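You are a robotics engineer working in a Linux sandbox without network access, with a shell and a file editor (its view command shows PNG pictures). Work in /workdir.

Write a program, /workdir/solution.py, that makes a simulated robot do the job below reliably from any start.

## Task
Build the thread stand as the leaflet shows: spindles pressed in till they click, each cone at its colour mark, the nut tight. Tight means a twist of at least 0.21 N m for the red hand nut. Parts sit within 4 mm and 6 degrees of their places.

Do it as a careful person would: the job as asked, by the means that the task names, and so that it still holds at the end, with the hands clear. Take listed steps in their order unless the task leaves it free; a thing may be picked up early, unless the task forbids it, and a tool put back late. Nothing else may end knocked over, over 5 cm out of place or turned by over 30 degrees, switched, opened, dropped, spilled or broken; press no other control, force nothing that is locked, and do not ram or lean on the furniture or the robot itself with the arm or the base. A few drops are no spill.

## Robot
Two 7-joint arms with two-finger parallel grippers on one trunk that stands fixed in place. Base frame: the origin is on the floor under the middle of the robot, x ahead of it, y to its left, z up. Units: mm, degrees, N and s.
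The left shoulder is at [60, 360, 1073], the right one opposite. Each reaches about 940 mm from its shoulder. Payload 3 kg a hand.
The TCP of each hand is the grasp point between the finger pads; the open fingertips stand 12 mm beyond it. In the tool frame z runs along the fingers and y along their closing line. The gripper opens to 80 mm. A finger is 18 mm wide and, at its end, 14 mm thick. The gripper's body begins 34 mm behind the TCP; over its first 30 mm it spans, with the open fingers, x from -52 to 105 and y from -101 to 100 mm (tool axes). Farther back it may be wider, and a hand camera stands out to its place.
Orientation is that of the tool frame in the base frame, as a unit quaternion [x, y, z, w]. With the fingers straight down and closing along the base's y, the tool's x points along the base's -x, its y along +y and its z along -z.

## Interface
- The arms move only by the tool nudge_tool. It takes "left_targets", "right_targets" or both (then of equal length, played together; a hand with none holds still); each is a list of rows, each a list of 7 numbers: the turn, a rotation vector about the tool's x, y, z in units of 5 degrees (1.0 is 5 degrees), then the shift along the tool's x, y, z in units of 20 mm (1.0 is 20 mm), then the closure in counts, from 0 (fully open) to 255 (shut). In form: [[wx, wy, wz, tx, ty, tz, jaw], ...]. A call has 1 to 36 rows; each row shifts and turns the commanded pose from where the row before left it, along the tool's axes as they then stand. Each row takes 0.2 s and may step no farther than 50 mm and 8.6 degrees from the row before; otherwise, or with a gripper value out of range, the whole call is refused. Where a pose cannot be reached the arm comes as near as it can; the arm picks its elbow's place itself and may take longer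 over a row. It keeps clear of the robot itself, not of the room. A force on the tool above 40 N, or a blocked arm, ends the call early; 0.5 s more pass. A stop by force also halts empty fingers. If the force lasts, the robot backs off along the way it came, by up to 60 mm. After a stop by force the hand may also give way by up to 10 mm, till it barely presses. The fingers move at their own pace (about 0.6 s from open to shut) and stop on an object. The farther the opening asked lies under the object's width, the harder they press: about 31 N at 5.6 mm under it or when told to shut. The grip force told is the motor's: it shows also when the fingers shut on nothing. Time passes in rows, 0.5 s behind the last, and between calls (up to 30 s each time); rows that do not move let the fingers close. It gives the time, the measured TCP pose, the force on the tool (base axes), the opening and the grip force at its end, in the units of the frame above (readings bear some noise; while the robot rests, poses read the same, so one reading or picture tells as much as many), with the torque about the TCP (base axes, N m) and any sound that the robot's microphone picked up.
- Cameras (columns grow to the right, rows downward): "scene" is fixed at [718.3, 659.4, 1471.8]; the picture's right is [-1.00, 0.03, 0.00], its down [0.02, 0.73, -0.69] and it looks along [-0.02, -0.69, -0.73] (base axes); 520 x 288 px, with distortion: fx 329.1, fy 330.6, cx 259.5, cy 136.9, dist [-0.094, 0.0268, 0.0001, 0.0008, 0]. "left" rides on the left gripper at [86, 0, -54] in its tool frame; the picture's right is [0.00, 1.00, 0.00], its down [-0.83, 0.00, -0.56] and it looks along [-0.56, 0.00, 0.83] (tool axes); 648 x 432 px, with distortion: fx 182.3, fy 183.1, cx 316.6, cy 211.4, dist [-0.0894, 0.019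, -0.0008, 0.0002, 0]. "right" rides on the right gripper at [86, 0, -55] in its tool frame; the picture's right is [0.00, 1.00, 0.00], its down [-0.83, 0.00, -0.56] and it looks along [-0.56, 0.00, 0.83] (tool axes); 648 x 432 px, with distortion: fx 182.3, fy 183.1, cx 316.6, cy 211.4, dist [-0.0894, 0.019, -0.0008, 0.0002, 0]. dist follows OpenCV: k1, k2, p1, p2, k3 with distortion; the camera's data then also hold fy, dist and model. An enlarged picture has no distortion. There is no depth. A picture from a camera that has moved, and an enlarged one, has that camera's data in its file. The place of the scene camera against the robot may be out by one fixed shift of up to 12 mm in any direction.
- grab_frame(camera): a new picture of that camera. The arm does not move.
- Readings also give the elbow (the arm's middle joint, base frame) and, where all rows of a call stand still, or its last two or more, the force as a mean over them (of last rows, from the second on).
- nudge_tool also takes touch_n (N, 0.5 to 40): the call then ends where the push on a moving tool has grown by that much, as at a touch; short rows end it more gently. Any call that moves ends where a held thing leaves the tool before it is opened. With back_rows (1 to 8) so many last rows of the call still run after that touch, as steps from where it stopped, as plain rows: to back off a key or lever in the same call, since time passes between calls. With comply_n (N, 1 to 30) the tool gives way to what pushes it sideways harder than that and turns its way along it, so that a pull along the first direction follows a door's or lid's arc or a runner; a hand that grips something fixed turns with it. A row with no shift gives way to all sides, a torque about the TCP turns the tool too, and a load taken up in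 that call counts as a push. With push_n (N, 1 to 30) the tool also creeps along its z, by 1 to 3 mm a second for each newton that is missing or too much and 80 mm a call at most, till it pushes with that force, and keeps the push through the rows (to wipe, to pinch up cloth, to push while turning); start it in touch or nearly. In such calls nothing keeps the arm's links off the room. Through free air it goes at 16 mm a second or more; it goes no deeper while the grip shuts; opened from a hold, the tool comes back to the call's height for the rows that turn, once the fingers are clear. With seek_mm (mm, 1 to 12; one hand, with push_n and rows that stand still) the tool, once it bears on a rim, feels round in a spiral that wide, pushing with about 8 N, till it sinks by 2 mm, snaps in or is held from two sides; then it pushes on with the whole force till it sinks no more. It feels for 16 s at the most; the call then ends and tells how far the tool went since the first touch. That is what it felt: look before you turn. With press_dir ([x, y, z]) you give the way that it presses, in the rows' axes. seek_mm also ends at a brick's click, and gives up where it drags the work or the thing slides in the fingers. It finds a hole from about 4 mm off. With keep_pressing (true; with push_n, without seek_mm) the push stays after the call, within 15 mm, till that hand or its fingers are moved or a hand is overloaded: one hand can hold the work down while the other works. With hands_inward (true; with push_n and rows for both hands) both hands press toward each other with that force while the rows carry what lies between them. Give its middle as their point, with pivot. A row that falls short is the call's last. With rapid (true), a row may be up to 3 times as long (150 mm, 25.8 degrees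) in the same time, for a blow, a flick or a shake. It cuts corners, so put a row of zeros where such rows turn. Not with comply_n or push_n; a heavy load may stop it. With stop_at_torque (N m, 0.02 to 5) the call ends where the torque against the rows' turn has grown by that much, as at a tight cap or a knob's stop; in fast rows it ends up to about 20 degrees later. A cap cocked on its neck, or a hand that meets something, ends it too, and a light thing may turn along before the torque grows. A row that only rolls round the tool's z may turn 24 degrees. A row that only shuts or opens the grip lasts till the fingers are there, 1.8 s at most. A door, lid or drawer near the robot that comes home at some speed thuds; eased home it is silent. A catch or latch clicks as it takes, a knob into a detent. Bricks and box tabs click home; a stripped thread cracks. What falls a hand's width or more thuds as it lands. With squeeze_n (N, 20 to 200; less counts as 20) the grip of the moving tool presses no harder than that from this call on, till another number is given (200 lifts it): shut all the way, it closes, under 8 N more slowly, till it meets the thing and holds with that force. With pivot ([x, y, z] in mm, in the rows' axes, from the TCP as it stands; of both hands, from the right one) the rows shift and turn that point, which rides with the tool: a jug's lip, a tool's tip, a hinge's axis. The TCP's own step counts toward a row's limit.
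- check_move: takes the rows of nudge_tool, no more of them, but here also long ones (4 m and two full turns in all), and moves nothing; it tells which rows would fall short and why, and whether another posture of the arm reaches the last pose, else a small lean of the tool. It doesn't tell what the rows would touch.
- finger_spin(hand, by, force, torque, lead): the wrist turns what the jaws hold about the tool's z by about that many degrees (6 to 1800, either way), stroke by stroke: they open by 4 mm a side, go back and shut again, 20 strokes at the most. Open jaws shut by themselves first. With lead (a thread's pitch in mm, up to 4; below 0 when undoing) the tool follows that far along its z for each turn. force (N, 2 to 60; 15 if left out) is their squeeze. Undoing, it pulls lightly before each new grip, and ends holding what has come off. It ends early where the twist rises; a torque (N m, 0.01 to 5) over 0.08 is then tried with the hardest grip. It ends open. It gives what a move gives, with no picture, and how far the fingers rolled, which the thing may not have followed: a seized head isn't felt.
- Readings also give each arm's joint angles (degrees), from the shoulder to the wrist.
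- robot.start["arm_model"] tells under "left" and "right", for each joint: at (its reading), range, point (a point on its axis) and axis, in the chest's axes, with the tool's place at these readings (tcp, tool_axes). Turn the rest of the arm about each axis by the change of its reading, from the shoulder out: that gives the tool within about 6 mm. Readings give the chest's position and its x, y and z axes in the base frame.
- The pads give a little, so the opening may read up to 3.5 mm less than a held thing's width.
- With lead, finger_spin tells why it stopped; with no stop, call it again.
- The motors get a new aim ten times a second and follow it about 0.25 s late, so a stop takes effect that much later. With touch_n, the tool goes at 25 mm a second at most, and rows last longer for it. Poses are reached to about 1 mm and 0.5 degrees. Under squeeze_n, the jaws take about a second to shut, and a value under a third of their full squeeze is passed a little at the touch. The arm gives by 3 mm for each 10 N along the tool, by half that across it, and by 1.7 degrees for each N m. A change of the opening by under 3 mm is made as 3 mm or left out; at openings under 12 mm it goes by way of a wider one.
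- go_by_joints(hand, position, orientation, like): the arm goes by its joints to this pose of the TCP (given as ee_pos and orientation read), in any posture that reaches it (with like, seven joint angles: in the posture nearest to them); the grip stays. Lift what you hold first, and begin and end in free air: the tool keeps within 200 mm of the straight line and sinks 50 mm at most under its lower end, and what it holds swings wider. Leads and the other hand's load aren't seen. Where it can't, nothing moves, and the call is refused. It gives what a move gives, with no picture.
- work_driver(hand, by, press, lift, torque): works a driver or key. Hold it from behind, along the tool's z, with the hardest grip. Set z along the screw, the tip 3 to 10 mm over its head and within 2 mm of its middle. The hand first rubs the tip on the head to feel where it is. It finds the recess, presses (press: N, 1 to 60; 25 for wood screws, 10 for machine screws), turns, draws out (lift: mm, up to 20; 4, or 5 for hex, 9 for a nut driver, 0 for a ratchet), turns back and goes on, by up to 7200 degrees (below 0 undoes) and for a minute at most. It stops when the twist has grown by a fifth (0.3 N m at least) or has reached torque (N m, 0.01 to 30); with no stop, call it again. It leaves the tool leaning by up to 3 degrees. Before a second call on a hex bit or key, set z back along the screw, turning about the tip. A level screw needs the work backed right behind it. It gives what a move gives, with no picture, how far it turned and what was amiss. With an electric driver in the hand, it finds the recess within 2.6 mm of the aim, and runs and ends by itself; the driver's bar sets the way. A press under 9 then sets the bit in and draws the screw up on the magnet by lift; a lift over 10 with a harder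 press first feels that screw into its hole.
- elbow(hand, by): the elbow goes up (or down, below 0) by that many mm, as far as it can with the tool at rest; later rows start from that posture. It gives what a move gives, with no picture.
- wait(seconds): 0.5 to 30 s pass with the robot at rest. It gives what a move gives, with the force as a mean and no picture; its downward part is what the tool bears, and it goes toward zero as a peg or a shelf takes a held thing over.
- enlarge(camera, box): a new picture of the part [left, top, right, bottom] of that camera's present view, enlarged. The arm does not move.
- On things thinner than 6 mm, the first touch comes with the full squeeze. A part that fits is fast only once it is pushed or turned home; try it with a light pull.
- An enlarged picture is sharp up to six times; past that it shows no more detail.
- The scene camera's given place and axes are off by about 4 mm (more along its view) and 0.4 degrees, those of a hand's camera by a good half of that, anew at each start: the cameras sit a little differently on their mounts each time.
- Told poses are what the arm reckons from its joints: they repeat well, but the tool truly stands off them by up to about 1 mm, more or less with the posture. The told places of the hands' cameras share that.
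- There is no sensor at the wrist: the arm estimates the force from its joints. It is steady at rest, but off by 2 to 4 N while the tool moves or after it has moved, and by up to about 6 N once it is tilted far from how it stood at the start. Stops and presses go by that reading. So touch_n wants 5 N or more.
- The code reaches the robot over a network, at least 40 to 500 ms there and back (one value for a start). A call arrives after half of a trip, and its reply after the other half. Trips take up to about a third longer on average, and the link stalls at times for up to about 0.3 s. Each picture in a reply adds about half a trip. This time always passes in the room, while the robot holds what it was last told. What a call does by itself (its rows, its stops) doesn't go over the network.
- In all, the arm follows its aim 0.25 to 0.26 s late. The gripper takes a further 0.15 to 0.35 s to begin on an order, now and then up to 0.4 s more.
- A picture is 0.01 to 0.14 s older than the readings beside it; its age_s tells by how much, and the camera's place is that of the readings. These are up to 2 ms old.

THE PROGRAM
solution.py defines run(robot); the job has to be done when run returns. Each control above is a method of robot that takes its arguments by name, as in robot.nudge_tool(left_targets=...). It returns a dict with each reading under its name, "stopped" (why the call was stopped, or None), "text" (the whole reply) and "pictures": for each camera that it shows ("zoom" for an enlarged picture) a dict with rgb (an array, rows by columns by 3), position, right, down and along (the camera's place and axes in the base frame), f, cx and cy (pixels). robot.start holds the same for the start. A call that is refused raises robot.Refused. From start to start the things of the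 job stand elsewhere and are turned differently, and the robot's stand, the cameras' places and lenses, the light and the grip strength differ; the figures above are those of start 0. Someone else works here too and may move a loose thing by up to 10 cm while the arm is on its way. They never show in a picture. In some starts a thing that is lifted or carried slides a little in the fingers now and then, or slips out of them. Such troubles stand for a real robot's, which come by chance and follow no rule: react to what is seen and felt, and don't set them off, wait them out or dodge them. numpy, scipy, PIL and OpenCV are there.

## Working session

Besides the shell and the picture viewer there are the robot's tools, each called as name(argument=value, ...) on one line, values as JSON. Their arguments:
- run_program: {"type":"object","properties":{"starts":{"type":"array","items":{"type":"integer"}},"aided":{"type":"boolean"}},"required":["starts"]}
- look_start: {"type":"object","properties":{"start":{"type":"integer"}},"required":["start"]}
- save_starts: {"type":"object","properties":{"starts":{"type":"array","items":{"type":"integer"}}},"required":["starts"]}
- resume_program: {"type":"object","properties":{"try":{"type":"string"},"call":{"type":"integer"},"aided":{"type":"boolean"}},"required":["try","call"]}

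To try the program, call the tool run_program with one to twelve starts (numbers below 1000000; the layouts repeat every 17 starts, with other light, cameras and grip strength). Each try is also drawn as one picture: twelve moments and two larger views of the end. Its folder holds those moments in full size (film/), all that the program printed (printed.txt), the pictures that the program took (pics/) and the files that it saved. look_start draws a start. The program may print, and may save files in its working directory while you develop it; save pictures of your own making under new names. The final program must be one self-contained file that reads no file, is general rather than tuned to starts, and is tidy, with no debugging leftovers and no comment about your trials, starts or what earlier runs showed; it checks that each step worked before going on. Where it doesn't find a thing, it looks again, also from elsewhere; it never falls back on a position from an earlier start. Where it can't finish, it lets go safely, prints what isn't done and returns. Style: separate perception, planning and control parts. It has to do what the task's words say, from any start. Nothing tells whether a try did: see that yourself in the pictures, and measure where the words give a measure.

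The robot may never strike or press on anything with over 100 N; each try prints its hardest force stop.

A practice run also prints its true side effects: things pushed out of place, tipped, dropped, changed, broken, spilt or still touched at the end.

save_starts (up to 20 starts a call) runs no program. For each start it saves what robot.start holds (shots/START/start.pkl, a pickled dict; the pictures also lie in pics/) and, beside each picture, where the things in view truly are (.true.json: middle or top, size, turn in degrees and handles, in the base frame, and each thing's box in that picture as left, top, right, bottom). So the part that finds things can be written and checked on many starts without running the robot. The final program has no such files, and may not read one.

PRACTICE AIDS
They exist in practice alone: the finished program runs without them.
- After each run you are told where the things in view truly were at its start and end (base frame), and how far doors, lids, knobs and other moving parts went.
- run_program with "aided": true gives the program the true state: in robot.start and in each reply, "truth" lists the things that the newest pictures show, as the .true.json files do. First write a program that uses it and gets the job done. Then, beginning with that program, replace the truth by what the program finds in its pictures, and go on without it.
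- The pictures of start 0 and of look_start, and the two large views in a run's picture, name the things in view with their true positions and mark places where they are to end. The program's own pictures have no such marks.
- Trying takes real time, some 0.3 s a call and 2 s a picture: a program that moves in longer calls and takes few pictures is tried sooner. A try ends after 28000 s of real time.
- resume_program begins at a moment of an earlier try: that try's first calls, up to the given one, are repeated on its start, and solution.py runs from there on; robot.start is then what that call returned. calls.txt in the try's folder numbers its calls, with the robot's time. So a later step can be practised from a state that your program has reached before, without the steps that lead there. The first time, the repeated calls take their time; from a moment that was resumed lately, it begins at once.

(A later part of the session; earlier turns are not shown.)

```bash
cd /workdir && sed -n 170,192p src/b_see.py; cat src/c_plan.py
```

```text
    "fallen spindle": np.vstack([flanks("spindle", 3, 97, 20), rim("spindle", 0, 0.4, 3.2, 5),
                                 rim("spindle", 100, 0.4, 3.2, 5)]),
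    "fallen holder": np.vstack([flanks("holder", 3, 31, 14), rim("holder", 0, 1, 14, 7),
                                rim("holder", 34, 1, 11, 7)]),
    "fallen cone": np.vstack([flanks("cone", 6, 92, 20), flanks("cone", 100, 106, 4, 10.0),
                              rim("cone", 0, 2, 23, 6), rim("cone", 108, 1, 8, 4)]),
    "fallen mast": np.vstack([flanks("mast", 4, 185, 20), flanks("mast", 191, 198, 4, 5.5),
                              flanks("mast", 202, 211, 4, 4.0), rim("mast", 0, 0.5, 6.5, 5)]),
}


def edge_strength(view, points, normals, signs, gap):
    change = view.sample(points + gap * normals) - view.sample(points - gap * normals)
    any_change = np.sqrt(change[..., 0] ** 2 + 4 * (change[..., 1:] ** 2).sum(-1))
    strength = np.where(signs == 0, any_change, signs * change[..., 0])
    return strength / (np.abs(strength) + 0.15)


def fit_outline(view, outline, place, yaw=0.0, reach=4.0, turn=0.0, rise=0.0):
    """Slides an outline over a view: within reach sideways, turn in yaw and rise in height.

    Returns the place, the yaw and how well edges of the picture bear the outline out (0 to 1).
    """
# ================================================================== planning
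@dataclass(frozen=True)
class Handling:
    """How a kind of part is taken. A hold is the TCP's distance behind its axis and above its foot."""
    width: float
    opening: float
    holds: tuple
    leans: tuple = (20, 25, 30, 35, 40)
    faces: tuple = ()


HANDLING = {
    "spindle": Handling(10, 24, ((0, 76), (0, 88)), (25, 30, 35, 40, 50)),
    "plate": Handling(56, 69, ((1, 16.5), (4, 16.5))),
    "holder": Handling(29.5, 44, ((0, 26), (4, 26))),
    "cone": Handling(40, 56, ((0, 88), (0, 98))),
    "mast": Handling(16, 32, ((0, 180),), (30, 35, 40), (0, 90, 180, 270)),
    "bar": Handling(22, 38, ((0, 17), (20, 17), (40, 17)), (20, 30, 35, 40), (90, 270)),
    "nut": Handling(30, 44, ((1, 17),), (30, 35, 40)),
}

# A fallen part is taken this far from its foot, by a hand that leans back and then tips it up.
RIGHTING_HOLDS = {"spindle": 72.0, "holder": 20.0, "cone": 80.0, "mast": 135.0}
RIGHTING_LEAN = -24.0

TABLE_PRISM = (700, 0, 0, 900, 900, 0, TABLE - 3)


def headroom(balls, obstacles, margins):
    """How far each set of balls (x, y, z, radius) must rise to clear the obstacles by each margin."""
    need, lowest = np.zeros((len(margins), len(balls))), balls[..., 2] - balls[..., 3]
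    rows, columns = np.nonzero(lowest < obstacles[:, 6].max() + max(margins))
    balls, lowest = balls[rows, columns], lowest[rows, columns]
    for prism in obstacles:
        low = np.flatnonzero(lowest < prism[6] + max(margins))
        distance = np.maximum(side_distance(balls[low], prism), 0)
        for lifts, margin in zip(need, margins):
            slack = (balls[low, 3] + margin) ** 2 - distance ** 2
            over = low[slack > 0]
            np.maximum.at(lifts, rows[over], prism[6] + np.sqrt(slack[slack > 0]) - balls[over, 2])
    return need


def hand_balls(opening):
    """The hand as points and balls (x, y, z, radius) in the tool frame."""
    balls = [(90, 0, -66, 20), (66, 0, -75, 8), (54, 0, -80, 8), (42, 0, -85, 8),
             (0, 0, -135, 46), (0, 0, -170, 50), (0, 0, -207, 55)]
    for z, x, part, side in itertools.product(range(12, -31, -7), (-9, 0, 9), (0, 0.5, 1), (1, -1)):
        balls.append((x, side * (opening / 2 + part * np.interp(z, (-23, -6), (26, 14.5))), z, 0))
    for z, y in itertools.product((-36, -46, -58, -72, -88, -106), np.linspace(-101, 101, 31)):
        half = np.interp(z, (-106, -36), (31, 18.5))
        balls += [(x, y, z, 0) for x in np.linspace(-half, half, 6 if z == -36 else 2)]
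    balls += [(*corner, 0) for corner in itertools.product(
        (-28, -40, -52), (-16, -8, 0, 8, 16), (-46, -58, -70, -82))]
    return np.array(balls, float)


class Linkage:
    """The kinematics of one arm, for telling beforehand what it can reach."""

    def __init__(self, start, side, pose):
        model, chest = start["arm_model"][side], np.array(start["chest axes"], float)
        self.joints = np.array(model["point"]) @ chest + start["chest position"]
        self.axes = np.array(model["axis"]) @ chest
        self.rest, self.rest_pose = np.array(model["at"], float), pose
        self.low, self.high = np.array(model["range"], float).T

    def azimuth(self, poses):
        return bearing(poses[..., :3] - self.joints[0])

    def forward(self, angles):
        """Joint places, joint axes, TCP and tool axes for rows of joint angles."""
        turn, shift = np.tile(np.eye(3), (len(angles), 1, 1)), np.zeros((len(angles), 3))
        joints, axes = [], []
        for joint, axis, change in zip(self.joints, self.axes, np.radians(angles - self.rest).T):
            joints.append(turn @ joint + shift)
            axes.append(turn @ axis)
            turn = turn @ Rotation.from_rotvec(np.outer(change, axis)).as_matrix()
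            shift = joints[-1] - turn @ joint
        return (np.stack(joints, 1), np.stack(axes, 1), turn @ self.rest_pose[:3] + shift,
                turn @ attitude(self.rest_pose).as_matrix())

    def solve(self, poses):
        """For each pose, with the elbow up: the strain of the posture (inf out of reach), its angles."""
        swing = self.azimuth(poses) - self.azimuth(self.rest_pose)
        angles = np.tile([0.0, 35.0, 0.0, 85.0, 0.0, 35.0, 0.0], (len(poses), 1))
        angles[:, 0] = self.rest[0] + self.axes[0, 2] * swing
        angles[:, 6] = self.rest[6] + self.axes[6, 2] * (poses[:, 3] - self.rest_pose[3] - swing)
        wanted, elbow_up = attitude(poses).as_matrix(), 0.02 * np.eye(7)[[2] * len(poses), None]
        low, high = self.low + (5, 5, 5, 32, 5, 5, 5), self.high - 5
        for _ in range(30):
            stiffness = np.where((angles < low) | (angles > high), 0.3, 1e-3)
            angles = np.clip(angles, low, high)
            joints, axes, tcp, tool = self.forward(angles)
            twist = Rotation.from_matrix(wanted @ tool.swapaxes(1, 2)).as_rotvec()
            miss = np.c_[(poses[:, :3] - tcp) / 300, twist, -0.02 * np.radians(angles[:, 2])]
            slopes = np.concatenate([np.cross(axes, tcp[:, None] - joints) / 300, axes], 2)
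            slopes = np.concatenate([slopes, elbow_up.swapaxes(1, 2)], 2)
            step = np.linalg.solve(slopes @ slopes.swapaxes(1, 2) + stiffness[:, None] * np.eye(7),
                                   slopes @ miss[..., None])[..., 0]
            angles = angles + np.clip(np.degrees(step), -20, 20)
        room = np.minimum(angles - low, high - angles)
        strain = 0.3 * np.maximum((12, 12, 12, 22, 12, 12, 12) - room, 0).sum(1)
        strain += 0.05 * np.abs(angles[:, 2]) + 0.15 * np.maximum(5 - angles[:, 1], 0)
        return np.where(np.abs(miss[:, :6]).max(1) < 0.004, strain, np.inf), angles

    def body(self, poses, angles, opening):
        """The hand, wrist and forearm at each pose, as balls in the base frame."""
        hand, joints = hand_balls(opening), self.forward(angles)[0]
        places = hand[:, :3] @ attitude(poses).as_matrix().swapaxes(1, 2) + poses[:, None, :3]
        forearm = np.stack([joints[:, 5] + t * (joints[:, 3] - joints[:, 5])
                            for t in (0, 0.25, 0.5)], 1)
        radii = np.tile(np.r_[hand[:, 3], 70, 70, 60], (len(poses), 1))
        return np.dstack([np.concatenate([places, forearm], 1), radii])


@dataclass(frozen=True)
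class Grip:
    side: str
    lean: float
    behind: float
    above: float

    def pose(self, place, yaw):
        return np.r_[place + self.above * UP - self.behind * heading(yaw), yaw, self.lean]

    def place(self, pose):
        return pose[:3] - self.above * UP + self.behind * heading(pose[3])


def hand_yaws(linkage, thing, faces):
    """The yaws at which a hand may hold a thing by these faces, or by any side if it has none."""
    if faces:
        return [thing.yaw + face + turn for face in faces
                for turn in (-720, -360, 0, 360) if abs(thing.yaw + face + turn) < 330]
    azimuth = linkage.azimuth(thing.place)
    return [thing.yaw + 5.0 * (round((azimuth - thing.yaw) / 5) + step) for step in range(-16, 17)]


def rate_poses(linkage, poses, opening, obstacles, rise):
    """The cost of being at each pose and rising from there, and how much higher the hand has room."""
    cost, angles = linkage.solve(poses)
    usable, lift = np.isfinite(cost), np.full(len(poses), np.inf)
    if usable.any():
        poses = poses[usable]
        tight, roomy, wide = headroom(linkage.body(poses, angles[usable], opening), obstacles, (3.5, 7, 14))
        cost[usable] = (np.maximum(cost[usable], linkage.solve(shifted(poses, rise * UP))[0])
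                        + 0.12 * tight + 2.0 * (roomy > tight + 4) + 1.0 * (wide > tight + 11)
                        + 0.015 * np.abs(poses[:, 3] - linkage.azimuth(poses)))
        lift[usable] = tight
    return cost, lift


def rate_grips(linkage, side, thing, obstacles, rise, drop=0.0, handling=None):
    """The best way for each grip to be at a thing and rise from there: grip -> (cost, pose).

    Where the hand finds no room, it may stay up to drop mm higher.
    """
    handling, best = handling or HANDLING[thing.kind], {}
    options = [(Grip(side, lean, *hold), yaw) for lean in handling.leans
               for hold in handling.holds for yaw in hand_yaws(linkage, thing, handling.faces)]
    poses = np.array([grip.pose(thing.place, yaw) for grip, yaw in options])
    costs, lifts = rate_poses(linkage, poses, handling.opening, obstacles, rise)
    for (grip, _), pose, cost, lift in zip(options, poses, costs, lifts):
        cost += 0.1 * abs(grip.behind) + 0.5 * handling.holds.index((grip.behind, grip.above))
        if lift <= drop and cost < best.get(grip, (np.inf,))[0]:
            best[grip] = (cost, shifted(pose, lift * UP))
    return best


@dataclass
class Goal:
    """Where a part is to stand, and how it gets there.

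    Its foot meets the stand at the height mouth, the guide is what to sight before that,
    and the part may be let go up to drop mm above its seat.
    """
    thing: Thing
    mouth: float
    guide: Thing = None
    drop: float = 0.0


@dataclass
class Transfer:
    thing: Thing
    goal: Goal
    grip: Grip
    pick: np.ndarray
    release: np.ndarray
    opening: float = 0.0


class Scene:
    """What is known to lie about, and what has been fitted to the base."""

    def __init__(self):
        self.base = self.rack = self.leaflet = self.racked_mast = None
        self.loose, self.fallen, self.fitted, self.marks = [], [], [], {}

    def parts(self, kind, colour=""):
        return [thing for thing in self.loose + self.fallen if (thing.kind, thing.colour) == (kind, colour)]

    def lacks(self, kind, colour):
        known = sum((thing.part, thing.colour) == (kind, colour) for thing in self.things())
        return known < (1 if colour else COUNT[kind])

    def still_to_fit(self):
        counts = {kind: count - sum(thing.kind == kind for thing in self.fitted) for kind, count in COUNT.items()}
        return [f"{count} {kind}{'s' * (count > 1)}" for kind, count in counts.items() if count]

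    def things(self):
        return [*filter(None, (self.base, self.rack, self.leaflet)), *self.fitted, *self.loose, *self.fallen]

    def obstacles(self, without=None):
        return prisms([thing for thing in self.things() if thing is not without])

    def in_rack(self, place):
        return any(apart(place, self.rack.point(y=hole * RACK_PITCH)) < 5 for hole in range(-2, 3))

    def bed(self, thing):
        """Gives a fallen part the height and slope at which it rests on what lies under it."""
        spans, slopes = np.linspace(-0.45, 0.45, 31) * HEIGHT[thing.part], np.linspace(-0.6, 0.6, 25)
        points = thing.place + np.outer(spans, heading(thing.yaw))
        floor = np.max([np.where(side_distance(points, prism) < 1e-9, prism[6], TABLE)
                        for prism in self.obstacles(thing)], axis=0)
        middles = (floor - np.outer(slopes, spans)).max(1)
        best = (middles + np.abs(slopes)).argmin()
        thing.place[2], thing.slope = middles[best], slopes[best]
        return thing

    def notice(self, found, view, area):
        """Takes in what a view shows. A part found in a new place replaces one that it misses."""
        confirmed = []
        for thing in found:
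            if thing.kind == "spindle" and self.rack and not self.in_rack(thing.place):
                continue
            known = [other for other in self.parts(thing.kind, thing.colour)
                     if apart(other.place, thing.place) < 10]
            if known:
                known[0].place = thing.place
                known[0].yaw = thing.yaw if thing.kind == "bar" else known[0].yaw
            else:
                self.loose.append(thing)
            confirmed += known or [thing]
        for thing in confirmed:
            kin = [other for other in self.loose + self.fitted if other.name == thing.name]
            missed = [other for other in self.parts(thing.kind, thing.colour)
                      if other not in confirmed and within(other.place, area)
                      and view.shows(other.point(z=HEIGHT[other.kind]))]
            if missed and len(kin) > (1 if thing.colour else COUNT[thing.kind]):
                self.loose.remove(missed[0])

    def set_rack(self, rack, parts):
        self.rack, self.racked_mast = rack, copy.deepcopy(parts[0])
        self.loose = [thing for thing in self.loose if thing.kind != "spindle"] + parts

    def move_base(self, base, marks):
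        if self.base and apart(base.place, self.base.place) < 3 and abs(base.yaw - self.base.yaw) < 1:
            return
        for thing in self.fitted:
            thing.place = base.point(*turned(thing.place - self.base.place, -self.base.yaw))
            thing.yaw += base.yaw - self.base.yaw
        self.base, self.marks = base, self.marks or marks

    def goal(self, kind, station, colour=""):
        def on_base(kind, z, colour=""):
            return Thing(kind, self.base.point(ROW_X, station, z), self.base.yaw, colour)

        if kind == "spindle":
            return Goal(on_base(kind, SPINDLE_LOOSE), TABLE + BOSS_TOP, on_base("boss", 0))
        if kind == "mast":
            return Goal(on_base(kind, MAST_HOME), TABLE + SOCKET_TOP, on_base("socket", 0))
        if kind in ("bar", "nut"):
            seat = MAST_HOME + BAR_SEAT + (HEIGHT["bar"] if kind == "nut" else 0)
            return Goal(on_base(kind, seat), TABLE + MAST_HOME + HEIGHT["mast"],
                        on_base("mast", MAST_HOME), 8.0 if kind == "nut" else 0.0)
        seat = BOSS_TOP + (0 if kind == "plate" else HEIGHT["plate"])
        return Goal(on_base(kind, seat, colour), TABLE + SPINDLE_HOME + HEIGHT["spindle"],
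                    on_base("spindle", SPINDLE_HOME), 20.0 if kind == "cone" else 55.0)

    def resting_places(self, kind, area=(570, 750, -200, 201)):
        """Goals where a part can be left for a new grip, roomiest first."""
        if kind == "spindle":
            goals = [self.goal(kind, station) for station in sorted(STATIONS, key=abs)]
            return [goal for goal in goals if all(apart(goal.thing.place, thing.place) > 10
                                                  for thing in self.fitted + self.loose)]
        return [Goal(Thing(kind, spot), TABLE) for spot in self.free_spots(area, HANDLING[kind].width / 2 + 6)]

    def free_spots(self, area, least_room):
        spots = level_grid(area, TABLE, 10.0).reshape(-1, 3)
        room = np.min([side_distance(spots, prism) for prism in self.obstacles()], 0)
        merit, found = np.minimum(room, 65 + least_room) - 0.04 * np.abs(spots[:, 1]), []
        merit[room < least_room] = -np.inf
        while len(found) < 12 and np.isfinite(merit.max()):
            found.append(spots[merit.argmax()])
            merit[np.linalg.norm(spots - found[-1], axis=1) < 40] = -np.inf
        return found


def plan_transfer(scene, linkages, things, goal):
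    """The easiest way to take one of the things to the goal with one hand, or None."""
    best, least = None, np.inf
    for side, linkage in linkages.items():
        releases = rate_grips(linkage, side, goal.thing, scene.obstacles(),
                              goal.mouth - goal.thing.place[2] + 20, goal.drop)
        for thing in things if releases else ():
            picks = rate_grips(linkage, side, thing, scene.obstacles(thing), 70)
            for grip in [grip for grip in picks if grip in releases]:
                if picks[grip][0] + releases[grip][0] < least:
                    least = picks[grip][0] + releases[grip][0]
                    best = Transfer(thing, goal, grip, picks[grip][1], releases[grip][1])
    return best


def plan_next(scene, linkages, things, goal):
    """A transfer to the goal, or else to a place from which a second one gets there."""
    transfer = things and plan_transfer(scene, linkages, things, goal)
    for rest in () if transfer or not things else scene.resting_places(goal.thing.kind):
        if plan_transfer(scene, linkages, [rest.thing], goal):
            transfer = plan_transfer(scene, linkages, things, rest)
            if transfer:
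                break
    return transfer


def righting_pick(scene, linkage, thing):
    """The cost and pose for taking a fallen part so that the hand can tip it upright."""
    s = RIGHTING_HOLDS[thing.part]
    place = thing.point(s - HEIGHT[thing.part] / 2, 0.0, max(radius_at(thing.part, s), LOWEST_TCP))
    poses = np.array([(*place, yaw, RIGHTING_LEAN) for yaw in hand_yaws(linkage, thing, (0,))])
    obstacles = np.vstack([scene.obstacles(thing), TABLE_PRISM])
    costs, lifts = rate_poses(linkage, poses, HANDLING[thing.part].opening, obstacles, 100)
    costs[(lifts > 2) | (abs(thing.slope) > 0.01)] = np.inf
    return costs.min(), poses[costs.argmin()]


def plan_righting(scene, linkages, thing):
    """A transfer that stands a fallen part up at a resting place, or None."""
    kind, best, least = thing.part, None, 14.0
    usual, obstacles = HANDLING[kind], np.vstack([scene.obstacles(thing), TABLE_PRISM])
    steep = Handling(usual.width, usual.opening, ((0, RIGHTING_HOLDS[kind]),),
                     (RIGHTING_LEAN + 90 + TAPERS[kind][1],), usual.faces)
    goals = scene.resting_places(kind, (570, 880, -400, 401))
    for side, linkage in linkages.items():
        pick_cost, pick = righting_pick(scene, linkage, thing)
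        for goal in goals if pick_cost < least else ():
            releases = rate_grips(linkage, side, goal.thing, obstacles, 60, 22 * (kind == "holder"), steep)
            for grip, (cost, release) in releases.items():
                cost += pick_cost + 0.01 * abs(release[3] - pick[3])
                if cost < least:
                    best, least = Transfer(thing, goal, grip, pick, release, usual.opening), cost
    return best


def fetching_picks(scene, linkage, side, thing):
    """Ways to take a fallen part as it lies, easiest first: (cost, grip, pose, opening, face).

    The hand may stand askew, as the part turns into line when the fingers close.
    """
    kind, found = thing.part, []
    obstacles = np.vstack([scene.obstacles(), TABLE_PRISM])
    for skew, along, spare in itertools.product((0, 20, -20, 38, -38, 52, -52), (0, 0.25, -0.25), (32, 18)):
        s = HEIGHT[kind] * (0.5 + along)
        slant, radius = np.radians(abs(skew)), radius_at(kind, s)
        opening = 2 * radius / np.cos(slant) + 18 * np.tan(slant) + spare
        if opening > 80 or (along and kind == "holder"):
            continue
        height = max(radius + 5, LOWEST_TCP)
        place = thing.point(along * HEIGHT[kind], 0.0, height)
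        poses = np.array([(*place, yaw, lean) for lean in (0, 15, 30, 45)
                          for yaw in hand_yaws(linkage, thing, (skew, 180 + skew))])
        for pose, cost, lift in zip(poses, *rate_poses(linkage, poses, opening, obstacles, 100)):
            face = 180 * (abs(wrap(pose[3] - thing.yaw)) > 90)
            grip = Grip(side, pose[4], along * HEIGHT[kind] * (1 if face else -1), height)
            if lift <= 2 and cost < 14:
                found.append((cost + 0.07 * abs(skew) + 4 * abs(along) - 0.1 * spare, grip, pose, opening, face))
    return sorted(found, key=lambda way: way[0])


def plan_fetch(scene, linkages, thing):
    """A transfer that lays a fallen part down where it can be stood up, or None."""
    ways = sorted((way for side, linkage in linkages.items()
                   for way in fetching_picks(scene, linkage, side, thing)[:6]), key=lambda way: way[0])
    others = copy.copy(scene)
    others.fallen = [other for other in scene.fallen if other is not thing]
    spots = others.free_spots((560, 760, -400, 401), TAPERS[thing.part][0] + 12) if ways else ()
    yaws = sorted(range(-135, 181, 45), key=lambda yaw: abs(wrap(yaw - thing.yaw)))
    for yaw, spot in itertools.product(yaws, spots):
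        laid = Thing(thing.kind, spot, yaw, thing.colour)
        outline = spot + turned(underside(thing.kind), yaw)
        if (min(side_distance(outline, prism).min() for prism in others.obstacles()) < 12
                or outline[:, 0].min() < WORK_AREA[0] + 15
                or min(righting_pick(others, linkage, laid)[0] for linkage in linkages.values()) > 6
                or not plan_righting(others, linkages, laid)):
            continue
        for _, grip, pick, opening, face in ways:
            same = Handling(0, HANDLING[thing.part].opening + 10, ((grip.behind, grip.above),), (grip.lean,), (face,))
            release = rate_grips(linkages[grip.side], grip.side, laid, others.obstacles(), 100, 0, same).get(grip)
            if release and release[0] < 8 and abs(release[1][3] - pick[3]) < 200:
                return Transfer(thing, Goal(laid, TABLE), grip, pick, release[1], opening)
    return None


def has_room(scene, linkage, pose, thing):
    """Whether the open hand at a pose is clear of all but the thing that it is to take."""
    body = linkage.body(pose[None], linkage.solve(pose[None])[1], HANDLING[thing.kind].opening)
    return not headroom(body, scene.obstacles(thing), (0.5,)).any()


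def overhead(place, height, yaw, lean):
    """The pose with the TCP at a height and the camera straight over a place."""
    pose = np.r_[place[:2], height, yaw, lean]
    return shifted(pose, -attitude(pose).apply(CAMERA_PLACE) * (1, 1, 0))


def plan_look(linkage, place, height):
    """The easiest pose with the camera straight over a place, or as near to that as the arm gets."""
    azimuth = linkage.azimuth(place)
    poses = np.array([overhead(place - short * heading(azimuth), height, azimuth + turn, lean)
                      for short in range(0, 201, 40) for lean in (35, 25, 45, 15, 5) for turn in (0, 25, -25)])
    strain = np.maximum(linkage.solve(poses)[0], linkage.solve(shifted(poses, (1060 - height) * UP))[0] - 3)
    return poses[np.argmin(strain + 0.1 * np.arange(len(poses)) + 5 * (np.arange(len(poses)) // 15))]


def waypoints(start, stops, pace, turn_pace):
    """Poses along straight lines through the stops, with a pause before each line."""
    path = []
    for a, b in zip([start, *stops], stops):
        count = int(max(np.linalg.norm(b[:3] - a[:3]) / pace, np.hypot(*(b - a)[3:]) / turn_pace)) + 1
        path += [a] + [a + (b - a) * (step + 1) / count for step in range(count)]


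def nearest(path, pose):
    """The pose on a path that is nearest to the given one."""
    steps = np.diff(path, axis=0)
    parts = np.clip(((pose - path[:-1]) * steps).sum(1) / ((steps ** 2).sum(1) + 1e-9), 0, 1)
    feet = path[:-1] + parts[:, None] * steps
    return feet[np.linalg.norm(feet - pose, axis=1).argmin()]


def stroke_range(linkage, poses):
    """The first and last index of the longest run of poses that the arm reaches with ease."""
    easy = np.r_[False, linkage.solve(poses)[0] < 6, False]
    starts, ends = np.flatnonzero(np.diff(easy)).reshape(-1, 2).T
    return max(zip(starts, ends - 1), key=lambda run: run[1] - run[0], default=(0, 0))


def safe_height(scene, linkage, poses, opening, cargo=None, doubt=100.0, without=None, extra=()):
    """How high the TCP must be for the hand and its cargo to be clear at all these poses.

    Things on the table count wider by the doubt, as they may have been moved since they were seen.
    """
    body = linkage.body(poses, linkage.solve(poses)[1], opening)
    if cargo is not None:
        places = cargo @ attitude(poses).as_matrix().swapaxes(1, 2) + poses[:, None, :3]
        body = np.concatenate([body, np.dstack([places, np.zeros(places.shape[:2])])], 1)
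    movable = [thing for thing in scene.loose + scene.fallen
               if thing.place[2] < TABLE + 1 and thing is not without]
    obstacles = np.vstack([scene.obstacles(), prisms(extra), prisms(movable, swell=doubt)])
    return float((poses[:, 2] + headroom(body, obstacles, (12.0,))[0]).max())


def plan_route(scene, linkage, start, end, opening, cargo, extra):
    """Stops on a way up, across and down. A wide turn is made about a wrist that has room for it."""
    stops = np.array([start, end])
    if abs(end[3] - start[3]) > 100:
        wrist = np.array([630.0, 0.55 * linkage.joints[0, 1], 0.0])
        turns = np.linspace(start, end, int(abs(end[3] - start[3]) / 45) + 2)[:, 3:]
        stops = np.array([start, *((*(wrist + WRIST_TO_TCP * np.sin(np.radians(lean)) * heading(yaw)),
                                    yaw, lean) for yaw, lean in turns), end])
    stops[:, 2] = start[2]
    poses = waypoints(stops[0], stops, 12.0, 5.0)
    stops[:, 2] = safe_height(scene, linkage, poses, opening, cargo, extra=extra)
    stops[1:, 2] = max(stops[0, 2], end[2])
    return [*stops, end]
```

```bash
cd /workdir && cat src/d_arm.py dev/tail.py
```

```text
# ================================================================== control
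class Trouble(Exception):
    """A step did not work; another try may."""


class Lost(Exception):
    """The job cannot go on."""


class Arm:
    """Moves one hand. It keeps the pose wanted last, the pose commanded and the pose measured."""

    def __init__(self, robot, side):
        self.robot, self.side, self.outward = robot, side, 1 if side == "left" else -1
        self.opening, self.hold, self.clicked = 80.0, None, False
        self.read(robot.start, 180.0 * self.outward)
        self.command(self.pose)
        self.linkage = Linkage(robot.start, side, self.pose)
        self.camera = Camera(robot, side)

    def read(self, reply, near_yaw):
        self.rotation = Rotation.from_quat(reply[f"{self.side}_orientation"])
        x, y, z = self.rotation.as_matrix().T
        self.pose = np.r_[reply[f"{self.side}_ee_pos"], near_yaw + wrap(bearing(y) + 90 - near_yaw),
                          np.degrees(np.arctan2(x[2], -z[2]))]
        self.force = np.array(reply[f"{self.side}_wrist_force"])
        self.twist = reply[f"{self.side}_torque"][2]
        self.gap, self.joints = reply[f"{self.side}_finger_gap"], reply[f"{self.side}_joint angles"]
        self.clicked |= bool(re.search("heard:.*(snap|click)", reply["text"]))

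    def own(self, pose):
        """A pose of the left hand, mirrored if this is the right one."""
        return np.array(pose) * (1, self.outward, 1, self.outward, 1)

    def command(self, pose):
        self.wanted, self.commanded = pose, (pose[:3], attitude(pose))

    def rows(self, path):
        rows, (place, rotation) = [], self.commanded
        for pose, turned_to in zip(path, attitude(path)):
            step = np.r_[(rotation.inv() * turned_to).as_rotvec(degrees=True) / 5,
                         rotation.inv().apply(pose[:3] - place) / 20]
            rows.append([*step.round(6).tolist(), 255 * (1 - self.opening / 80)])
            place, rotation = pose[:3], turned_to
        return {f"{self.side}_targets": rows}

    def follow(self, *stops, pace=35.0, turn_pace=7.0, rest=1, **guards):
        """Goes through the stops, pace mm a row. Returns whether it got through unstopped."""
        return self.play(waypoints(self.wanted, stops, pace, turn_pace), rest, **guards)

    def play(self, path, rest=1, **guards):
        path = np.vstack([path, *[path[-1]] * rest])
        for part in np.array_split(path, (len(path) + 35) // 36):
            reply = self.robot.nudge_tool(**self.rows(part), **guards)
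            self.read(reply, part[len(part) // 2, 3])
            stopped = reply["stopped"] or "out of reach" in reply["text"]
            if "row's line" in reply["text"]:
                self.command(nearest(np.vstack([self.wanted, part]), self.pose))
            else:
                self.command(self.pose if stopped else part[-1])
            if self.hold and self.gap < 4:
                raise Trouble(f"the {self.hold.thing.name} slipped out of the fingers")
            if stopped:
                return False
        return True

    def move(self, *stops, **options):
        """Goes through free air; a steady miss of the end is made good in the moves that follow."""
        if not self.follow(*stops, **options):
            raise Trouble("the hand was stopped on its way")
        miss = self.pose - self.wanted
        if np.any(np.abs(miss) > (15, 15, 15, 5, 5)):
            self.command(self.pose)
            raise Trouble("the hand fell short of its place")
        trust = np.where(np.abs(miss) > (1.2, 1.2, 1.2, 0.7, 0.7), 0.8, 0.35)
        self.commanded = (self.wanted + trust * miss)[:3], Rotation.from_rotvec(
            trust[3:].max() * (self.rotation * self.commanded[1].inv()).as_rotvec()) * self.commanded[1]

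    def take_posture(self, pose):
        """Goes to a pose by the joints, in the posture that the plans count on."""
        angles = self.linkage.solve(pose[None])[1][0]
        self.read(self.robot.go_by_joints(hand=self.side, position=pose[:3].tolist(), like=angles.tolist(),
                                          orientation=attitude(pose).as_quat().tolist()), pose[3])
        self.command(pose)

    def settle(self, pose, point=np.zeros(3), slack=0.7):
        """Goes to a pose until a point of the tool frame is over where that pose puts it."""
        place = pose[:3] + attitude(pose).apply(point)
        for _ in range(3):
            self.move(pose, pace=10.0)
            if apart(self.locate(point), place) < slack + 0.004 * np.linalg.norm(point):
                break

    def lower(self, height, touch=6.0, pace=2.5):
        """Goes straight down to a TCP height. Returns False where it meets something before."""
        bottom, before = np.r_[self.wanted[:2], height, self.wanted[3:]], np.inf
        while not self.follow(bottom, pace=pace, touch_n=touch):
            if before - self.pose[2] < 1.5 or self.pose[2] < height + 1:
                return False
            before = self.pose[2]
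        return True

    def rise(self, by, pace=10.0):
        self.move(np.r_[self.wanted[:2], self.pose[2] + by, self.wanted[3:]], pace=pace)

    def grip(self, opening):
        self.opening = opening
        row = [0.0] * 6 + [255 * (1 - opening / 80)]
        self.read(self.robot.nudge_tool(**{f"{self.side}_targets": [row]}), self.pose[3])

    def locate(self, point):
        return self.pose[:3] + self.rotation.apply(point)

    def in_tool(self, points):
        return self.rotation.inv().apply(points - self.pose[:3])

    def wide(self):
        return self.camera.wide(self.pose[:3])

    def sight(self, thing, reach=6.0, sinks=(), behind=(), turn=3.0):
        """The thing as a close-up shows it near where it is expected, or None."""
        view = self.camera.close_up(self.in_tool(extent(thing, sinks)), self.pose[:3])
        return recognise(view, thing, reach, sinks, behind, turn)

    def sight_fallen(self, guess):
        reach = HEIGHT[guess.part] / 2 + 12
        points = guess.place + turned([(x, y, 0) for x in (-reach, reach) for y in (-30, 30)], guess.yaw)
        return recognise_fallen(self.camera.close_up(self.in_tool(points), self.pose[:3]), guess)

    def sight_held(self, thing, lean, reach, sinks=()):
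        """The like for a held thing, in the frame of a hand at the origin with that lean."""
        tool = attitude((0, 0, 0, 0, lean))
        points = tool.inv().apply(extent(thing, sinks))
        return recognise(self.camera.close_up(points, np.zeros(3), tool.as_matrix()), thing, reach, sinks)




# ======== DEV HARNESS
import pickle,time,traceback,os,sys
np.set_printoptions(precision=1,suppress=True,linewidth=200)
LOG=open('log.txt','w'); VIEWS=[]; STATE={'calls':0,'truth':None,'time':0}
def log(*a): print(*a,file=LOG,flush=True)
_print=print
def print(*a,**k):
    if 'file' in k: _print(*a,**k)
    else: _print('!!',*a,file=LOG,flush=True); ONLY and 'LOST' not in a or _print(*a)
class Spy:
    def __init__(s,r): s.r=r; s.start=r.start; s.Refused=r.Refused
    def __getattr__(s,n):
        f=getattr(s.r,n)
        def g(**k):
            o=f(**k); STATE['calls']+=1; STATE['time']=o.get('time',STATE['time'])
            if o.get('truth'): STATE['truth']=o['truth']
            return o
        return g
def _wrap(cls,name,after=None,before=None):
    f=getattr(cls,name)
    def g(s,*a,**k):
        if before: before(s,*a,**k)
        r=f(s,*a,**k)
        if after: after(s,r,*a,**k)
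        return r
    setattr(cls,name,g)
def _extra(t): return [l.replace('the force on the tool changed by as much as was asked','touch').replace('the commanded pose now','cmd')[:130] for l in t.split('\n') if not (l.startswith(('left','right','chest','time')) and ': ' in l and (l.split(': ')[1][:1] in '[-0123456789'))]
def _pl(f):
    def g(s,p,*a,**k):
        try: return f(s,p,*a,**k)
        finally: _plog(s,0,p,*a,**k)
    return g
Arm.play=_pl(Arm.play)
_plog=(lambda s,r,p,*a,**k: log('   ',STATE['calls'],s.side[0],p[-1],'e',s.pose-p[-1],'F',s.force,'T',s.twist,'g',s.gap,'q%d,%d'%tuple(s.joints[1:3]),'touch' if 'touch_n' in k else '',_extra(s.text) or ''))
_wrap(Arm,'grip',lambda s,r,o: log('   ',STATE['calls'],s.side[0],'grip',o,s.gap,s.pose,'F',s.force,'T',s.twist,_extra(s.text) or ''))
def _tr(th):
    T=[t for t in STATE['truth'] or [] if (th.colour or {'boss':'base','socket':'base','stud':'mast'}.get(th.kind,th.kind)) in t['name'] and apart(t['centre'],th.place)<(30 if th.kind not in('boss',) else 140)]
    return [(t['centre'][:2],t['foot_top_z'],t['yaw'],t['tilt']) for t in T]
_fo=fit_outline
def fit_outline(*a,**k):
    r=_fo(*a,**k); STATE['q']=r[2]; STATE.setdefault('qs',[]).append(r); return r
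_rec=recognise
def recognise(view,thing,reach,rise=(),behind=(),turn=3.0):
    STATE['qs']=[]; r=_rec(view,thing,reach,rise,behind,turn); VIEWS[-1]['thing']=dict(thing.__dict__); VIEWS[-1]['rise']=rise
    if r: STATE['q']=[x[2] for x in STATE['qs'] if x[0] is r.place][0]
    log('  see',len(VIEWS)-1,thing.name,thing.place,'d',r.place-thing.place if r else None,'yaw %.1f'%r.yaw if r else '','q %.2f'%STATE['q'],_tr(thing)); return r
VF=open('views.pkl','wb')
def _flush():
    if VIEWS and VIEWS[-1]: pickle.dump(VIEWS[-1],VF); VF.flush(); VIEWS[-1]=None
def _held(s,r,th,*a,**k):
    h=s.hold
    for t in STATE['truth'] or []:
        if h.thing.kind in t['name'] and np.linalg.norm(t['centre']-s.pose[:3])<(110 if h.thing.kind=='mast' else 60) and (h.thing.kind=='cone')==('thread cone' in t['name']):
            log('  held',t['name'],'true centre in hand frame',turned(t['centre']-s.pose[:3],-s.pose[3]),'model',attitude((0,0,0,0,s.pose[4])).apply(h.foot)+HEIGHT[h.thing.kind]/2*UP,'tilt',t['tilt'])
_wrap(Arm,'sight_held',_held)
def _lost(s):
    log('RECOVER',[(t['name'],t['centre'],t['yaw'],t['tilt']) for t in STATE['truth'] or [] if t['tilt']>3 and 'leaflet' not in t['name']])
_wrap(Builder,'recover',lambda s,r,a: _lost(s))
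_wrap(Builder,'take_fallen',before=lambda s,arm,t: log('NOTE take',t.thing.name,t.grip,t.pick,'->',t.goal.thing.kind,t.release,round(t.opening)))
_wrap(Builder,'put_back',before=lambda s,arm: log('NOTE put back'))
_rf=recognise_fallen
def recognise_fallen(view,g):
    STATE['qs']=[]; r=_rf(view,g); VIEWS[-1]['guess']=dict(g.__dict__)
    log('NOTE fallen',len(VIEWS)-1,g.name,(r or g).place,round((r or g).yaw),'q %.2f'%max(x[2] for x in STATE['qs']),bool(r),[(t['centre'],t['yaw'],t['tilt']) for t in STATE['truth'] or [] if t['tilt']>20 and g.part in t['name']]); return r
SAB={}
_play=Arm.play
def _sab(s,path,rest=1,**k):
    if s.hold and s.hold.in_sight and SAB.get(s.hold.thing.kind) and len(path)>9 and np.ptp(path[:,:2],axis=0).max()>60:
        SAB[s.hold.thing.kind]-=1; rng=np.random.default_rng(int(s.pose[0]*10)); n=rng.integers(4,len(path)-2)
        _play(s,path[:n],0); h,s.hold=s.hold,None; s.follow(s.wanted+(0,0,0,0,-25),rest=0); s.grip(s.gap+25); s.grip(0.0); s.hold=h; log('NOTE sabotage',s.pose); raise Trouble('dropped')
    return _play(s,path,rest,**k)
Arm.play=_sab
_wrap(Arm,'take_posture',lambda s,r,p: log('NOTE posture',s.side,s.joints,s.pose-p))
_read=Arm.read
def _rd(s,reply,y): s.text=reply['text']; _read(s,reply,y)
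Arm.read=_rd
def _keep(s,v,picture,tcp,tool=None):
    _flush(); p=dict(picture); p['rgb']=cv2.imencode('.png',p['rgb'])[1]
    VIEWS.append(dict(pic=p,origin=v.origin,axes=v.axes,wood=s.wood,tcp=tcp,truth=STATE['truth'],side=s.side,call=STATE['calls']))
_wrap(Camera,'view',_keep)
_wrap(Camera,'calibrate_on_parallax',lambda s,r,t,c,d: log('  parallax',d,c,s.place))
_wrap(Builder,'pick',before=lambda s,arm,t: log('PICK',t.thing.name,t.thing.place,t.grip,t.pick,'->',t.release))
_wrap(Builder,'survey',lambda s,r,*a,**k: log('  survey',len(VIEWS)-1,' '.join('%s%d'%(k[0],sum(t.kind==k for t in s.scene.loose)) for k in COUNT)))
def _save(b,i):
    d=dict(step=i,scene=b.scene,arms={k:({n:v for n,v in a.__dict__.items() if n not in('robot','camera')},{n:v for n,v in a.camera.__dict__.items() if n!='robot'}) for k,a in b.arms.items()})
    pickle.dump(_plain(d),open('state_%02d.pkl'%i,'wb')); log('STEP',i,'calls',STATE['calls'],'time',STATE['time'])
def _plain(o):
    if isinstance(o,(Thing,Scene,Linkage,View,Hold,Grip)): return ('@',type(o).__name__,_plain(o.__dict__))
    if isinstance(o,dict): return {k:_plain(v) for k,v in o.items()}
    if type(o) in(list,tuple): return type(o)(_plain(v) for v in o)
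    return o
def _rich(o):
    if type(o) is tuple and len(o)==3 and isinstance(o[0],str) and o[0]=='@':
        r=object.__new__(globals()[o[1]]); r.__dict__.update(_rich(o[2])); return r
    if isinstance(o,dict): return {k:_rich(v) for k,v in o.items()}
    if type(o) in(list,tuple): return type(o)(_rich(v) for v in o)
    return o
def _load(robot,blob):
    d=_rich(pickle.loads(blob)); b=object.__new__(Builder); b.robot=robot; b.underway=False; b.scene=d['scene']; b.arms={}
    for k,(a,c) in d['arms'].items():
        arm=object.__new__(Arm); arm.__dict__.update(a); arm.robot=robot; arm.camera=object.__new__(Camera); arm.camera.__dict__.update(c); arm.camera.robot=robot; b.arms[k]=arm
    b.linkages={k:a.linkage for k,a in b.arms.items()}
    return b,d['step']
def run(robot):
    robot=Spy(robot); t0=time.time()
    try:
        if RESUME: b,first=_load(robot,open(RESUME,'rb').read())
        else: b=Builder(robot); b.get_ready(); first=0
        for i,step in enumerate(b.steps()):
            if i<first or (ONLY and i not in ONLY): continue
            _save(b,i); log('====',step)
            try: b.fit(*step)
            except Lost as e:
                print('LOST',e)
                if not ONLY or i<4: raise
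                b.withdraw(); b.underway=False
        _save(b,19)
        if 'extra' in globals(): extra(b)
        else: b.withdraw(); b.robot.grab_frame(camera='scene'); log('FINAL',[(t['name'],t['centre'],t['yaw'],t['tilt']) for t in STATE['truth'] or [] if re.search('bar|mast|nut|base',t['name'])])
    except Exception:
        log(traceback.format_exc()); _print(traceback.format_exc().split('\n')[-2][-100:])
        try:
            for a in b.arms.values(): a.wide()
            robot.grab_frame(camera='scene'); log([(t['name'],t['centre'],t['tilt']) for t in STATE['truth'] if t['tilt']>3])
        except Exception: pass
    finally:
        _flush(); log('END',STATE['calls'],STATE['time'],'real',round(time.time()-t0),'cpu',round(time.process_time()))
```

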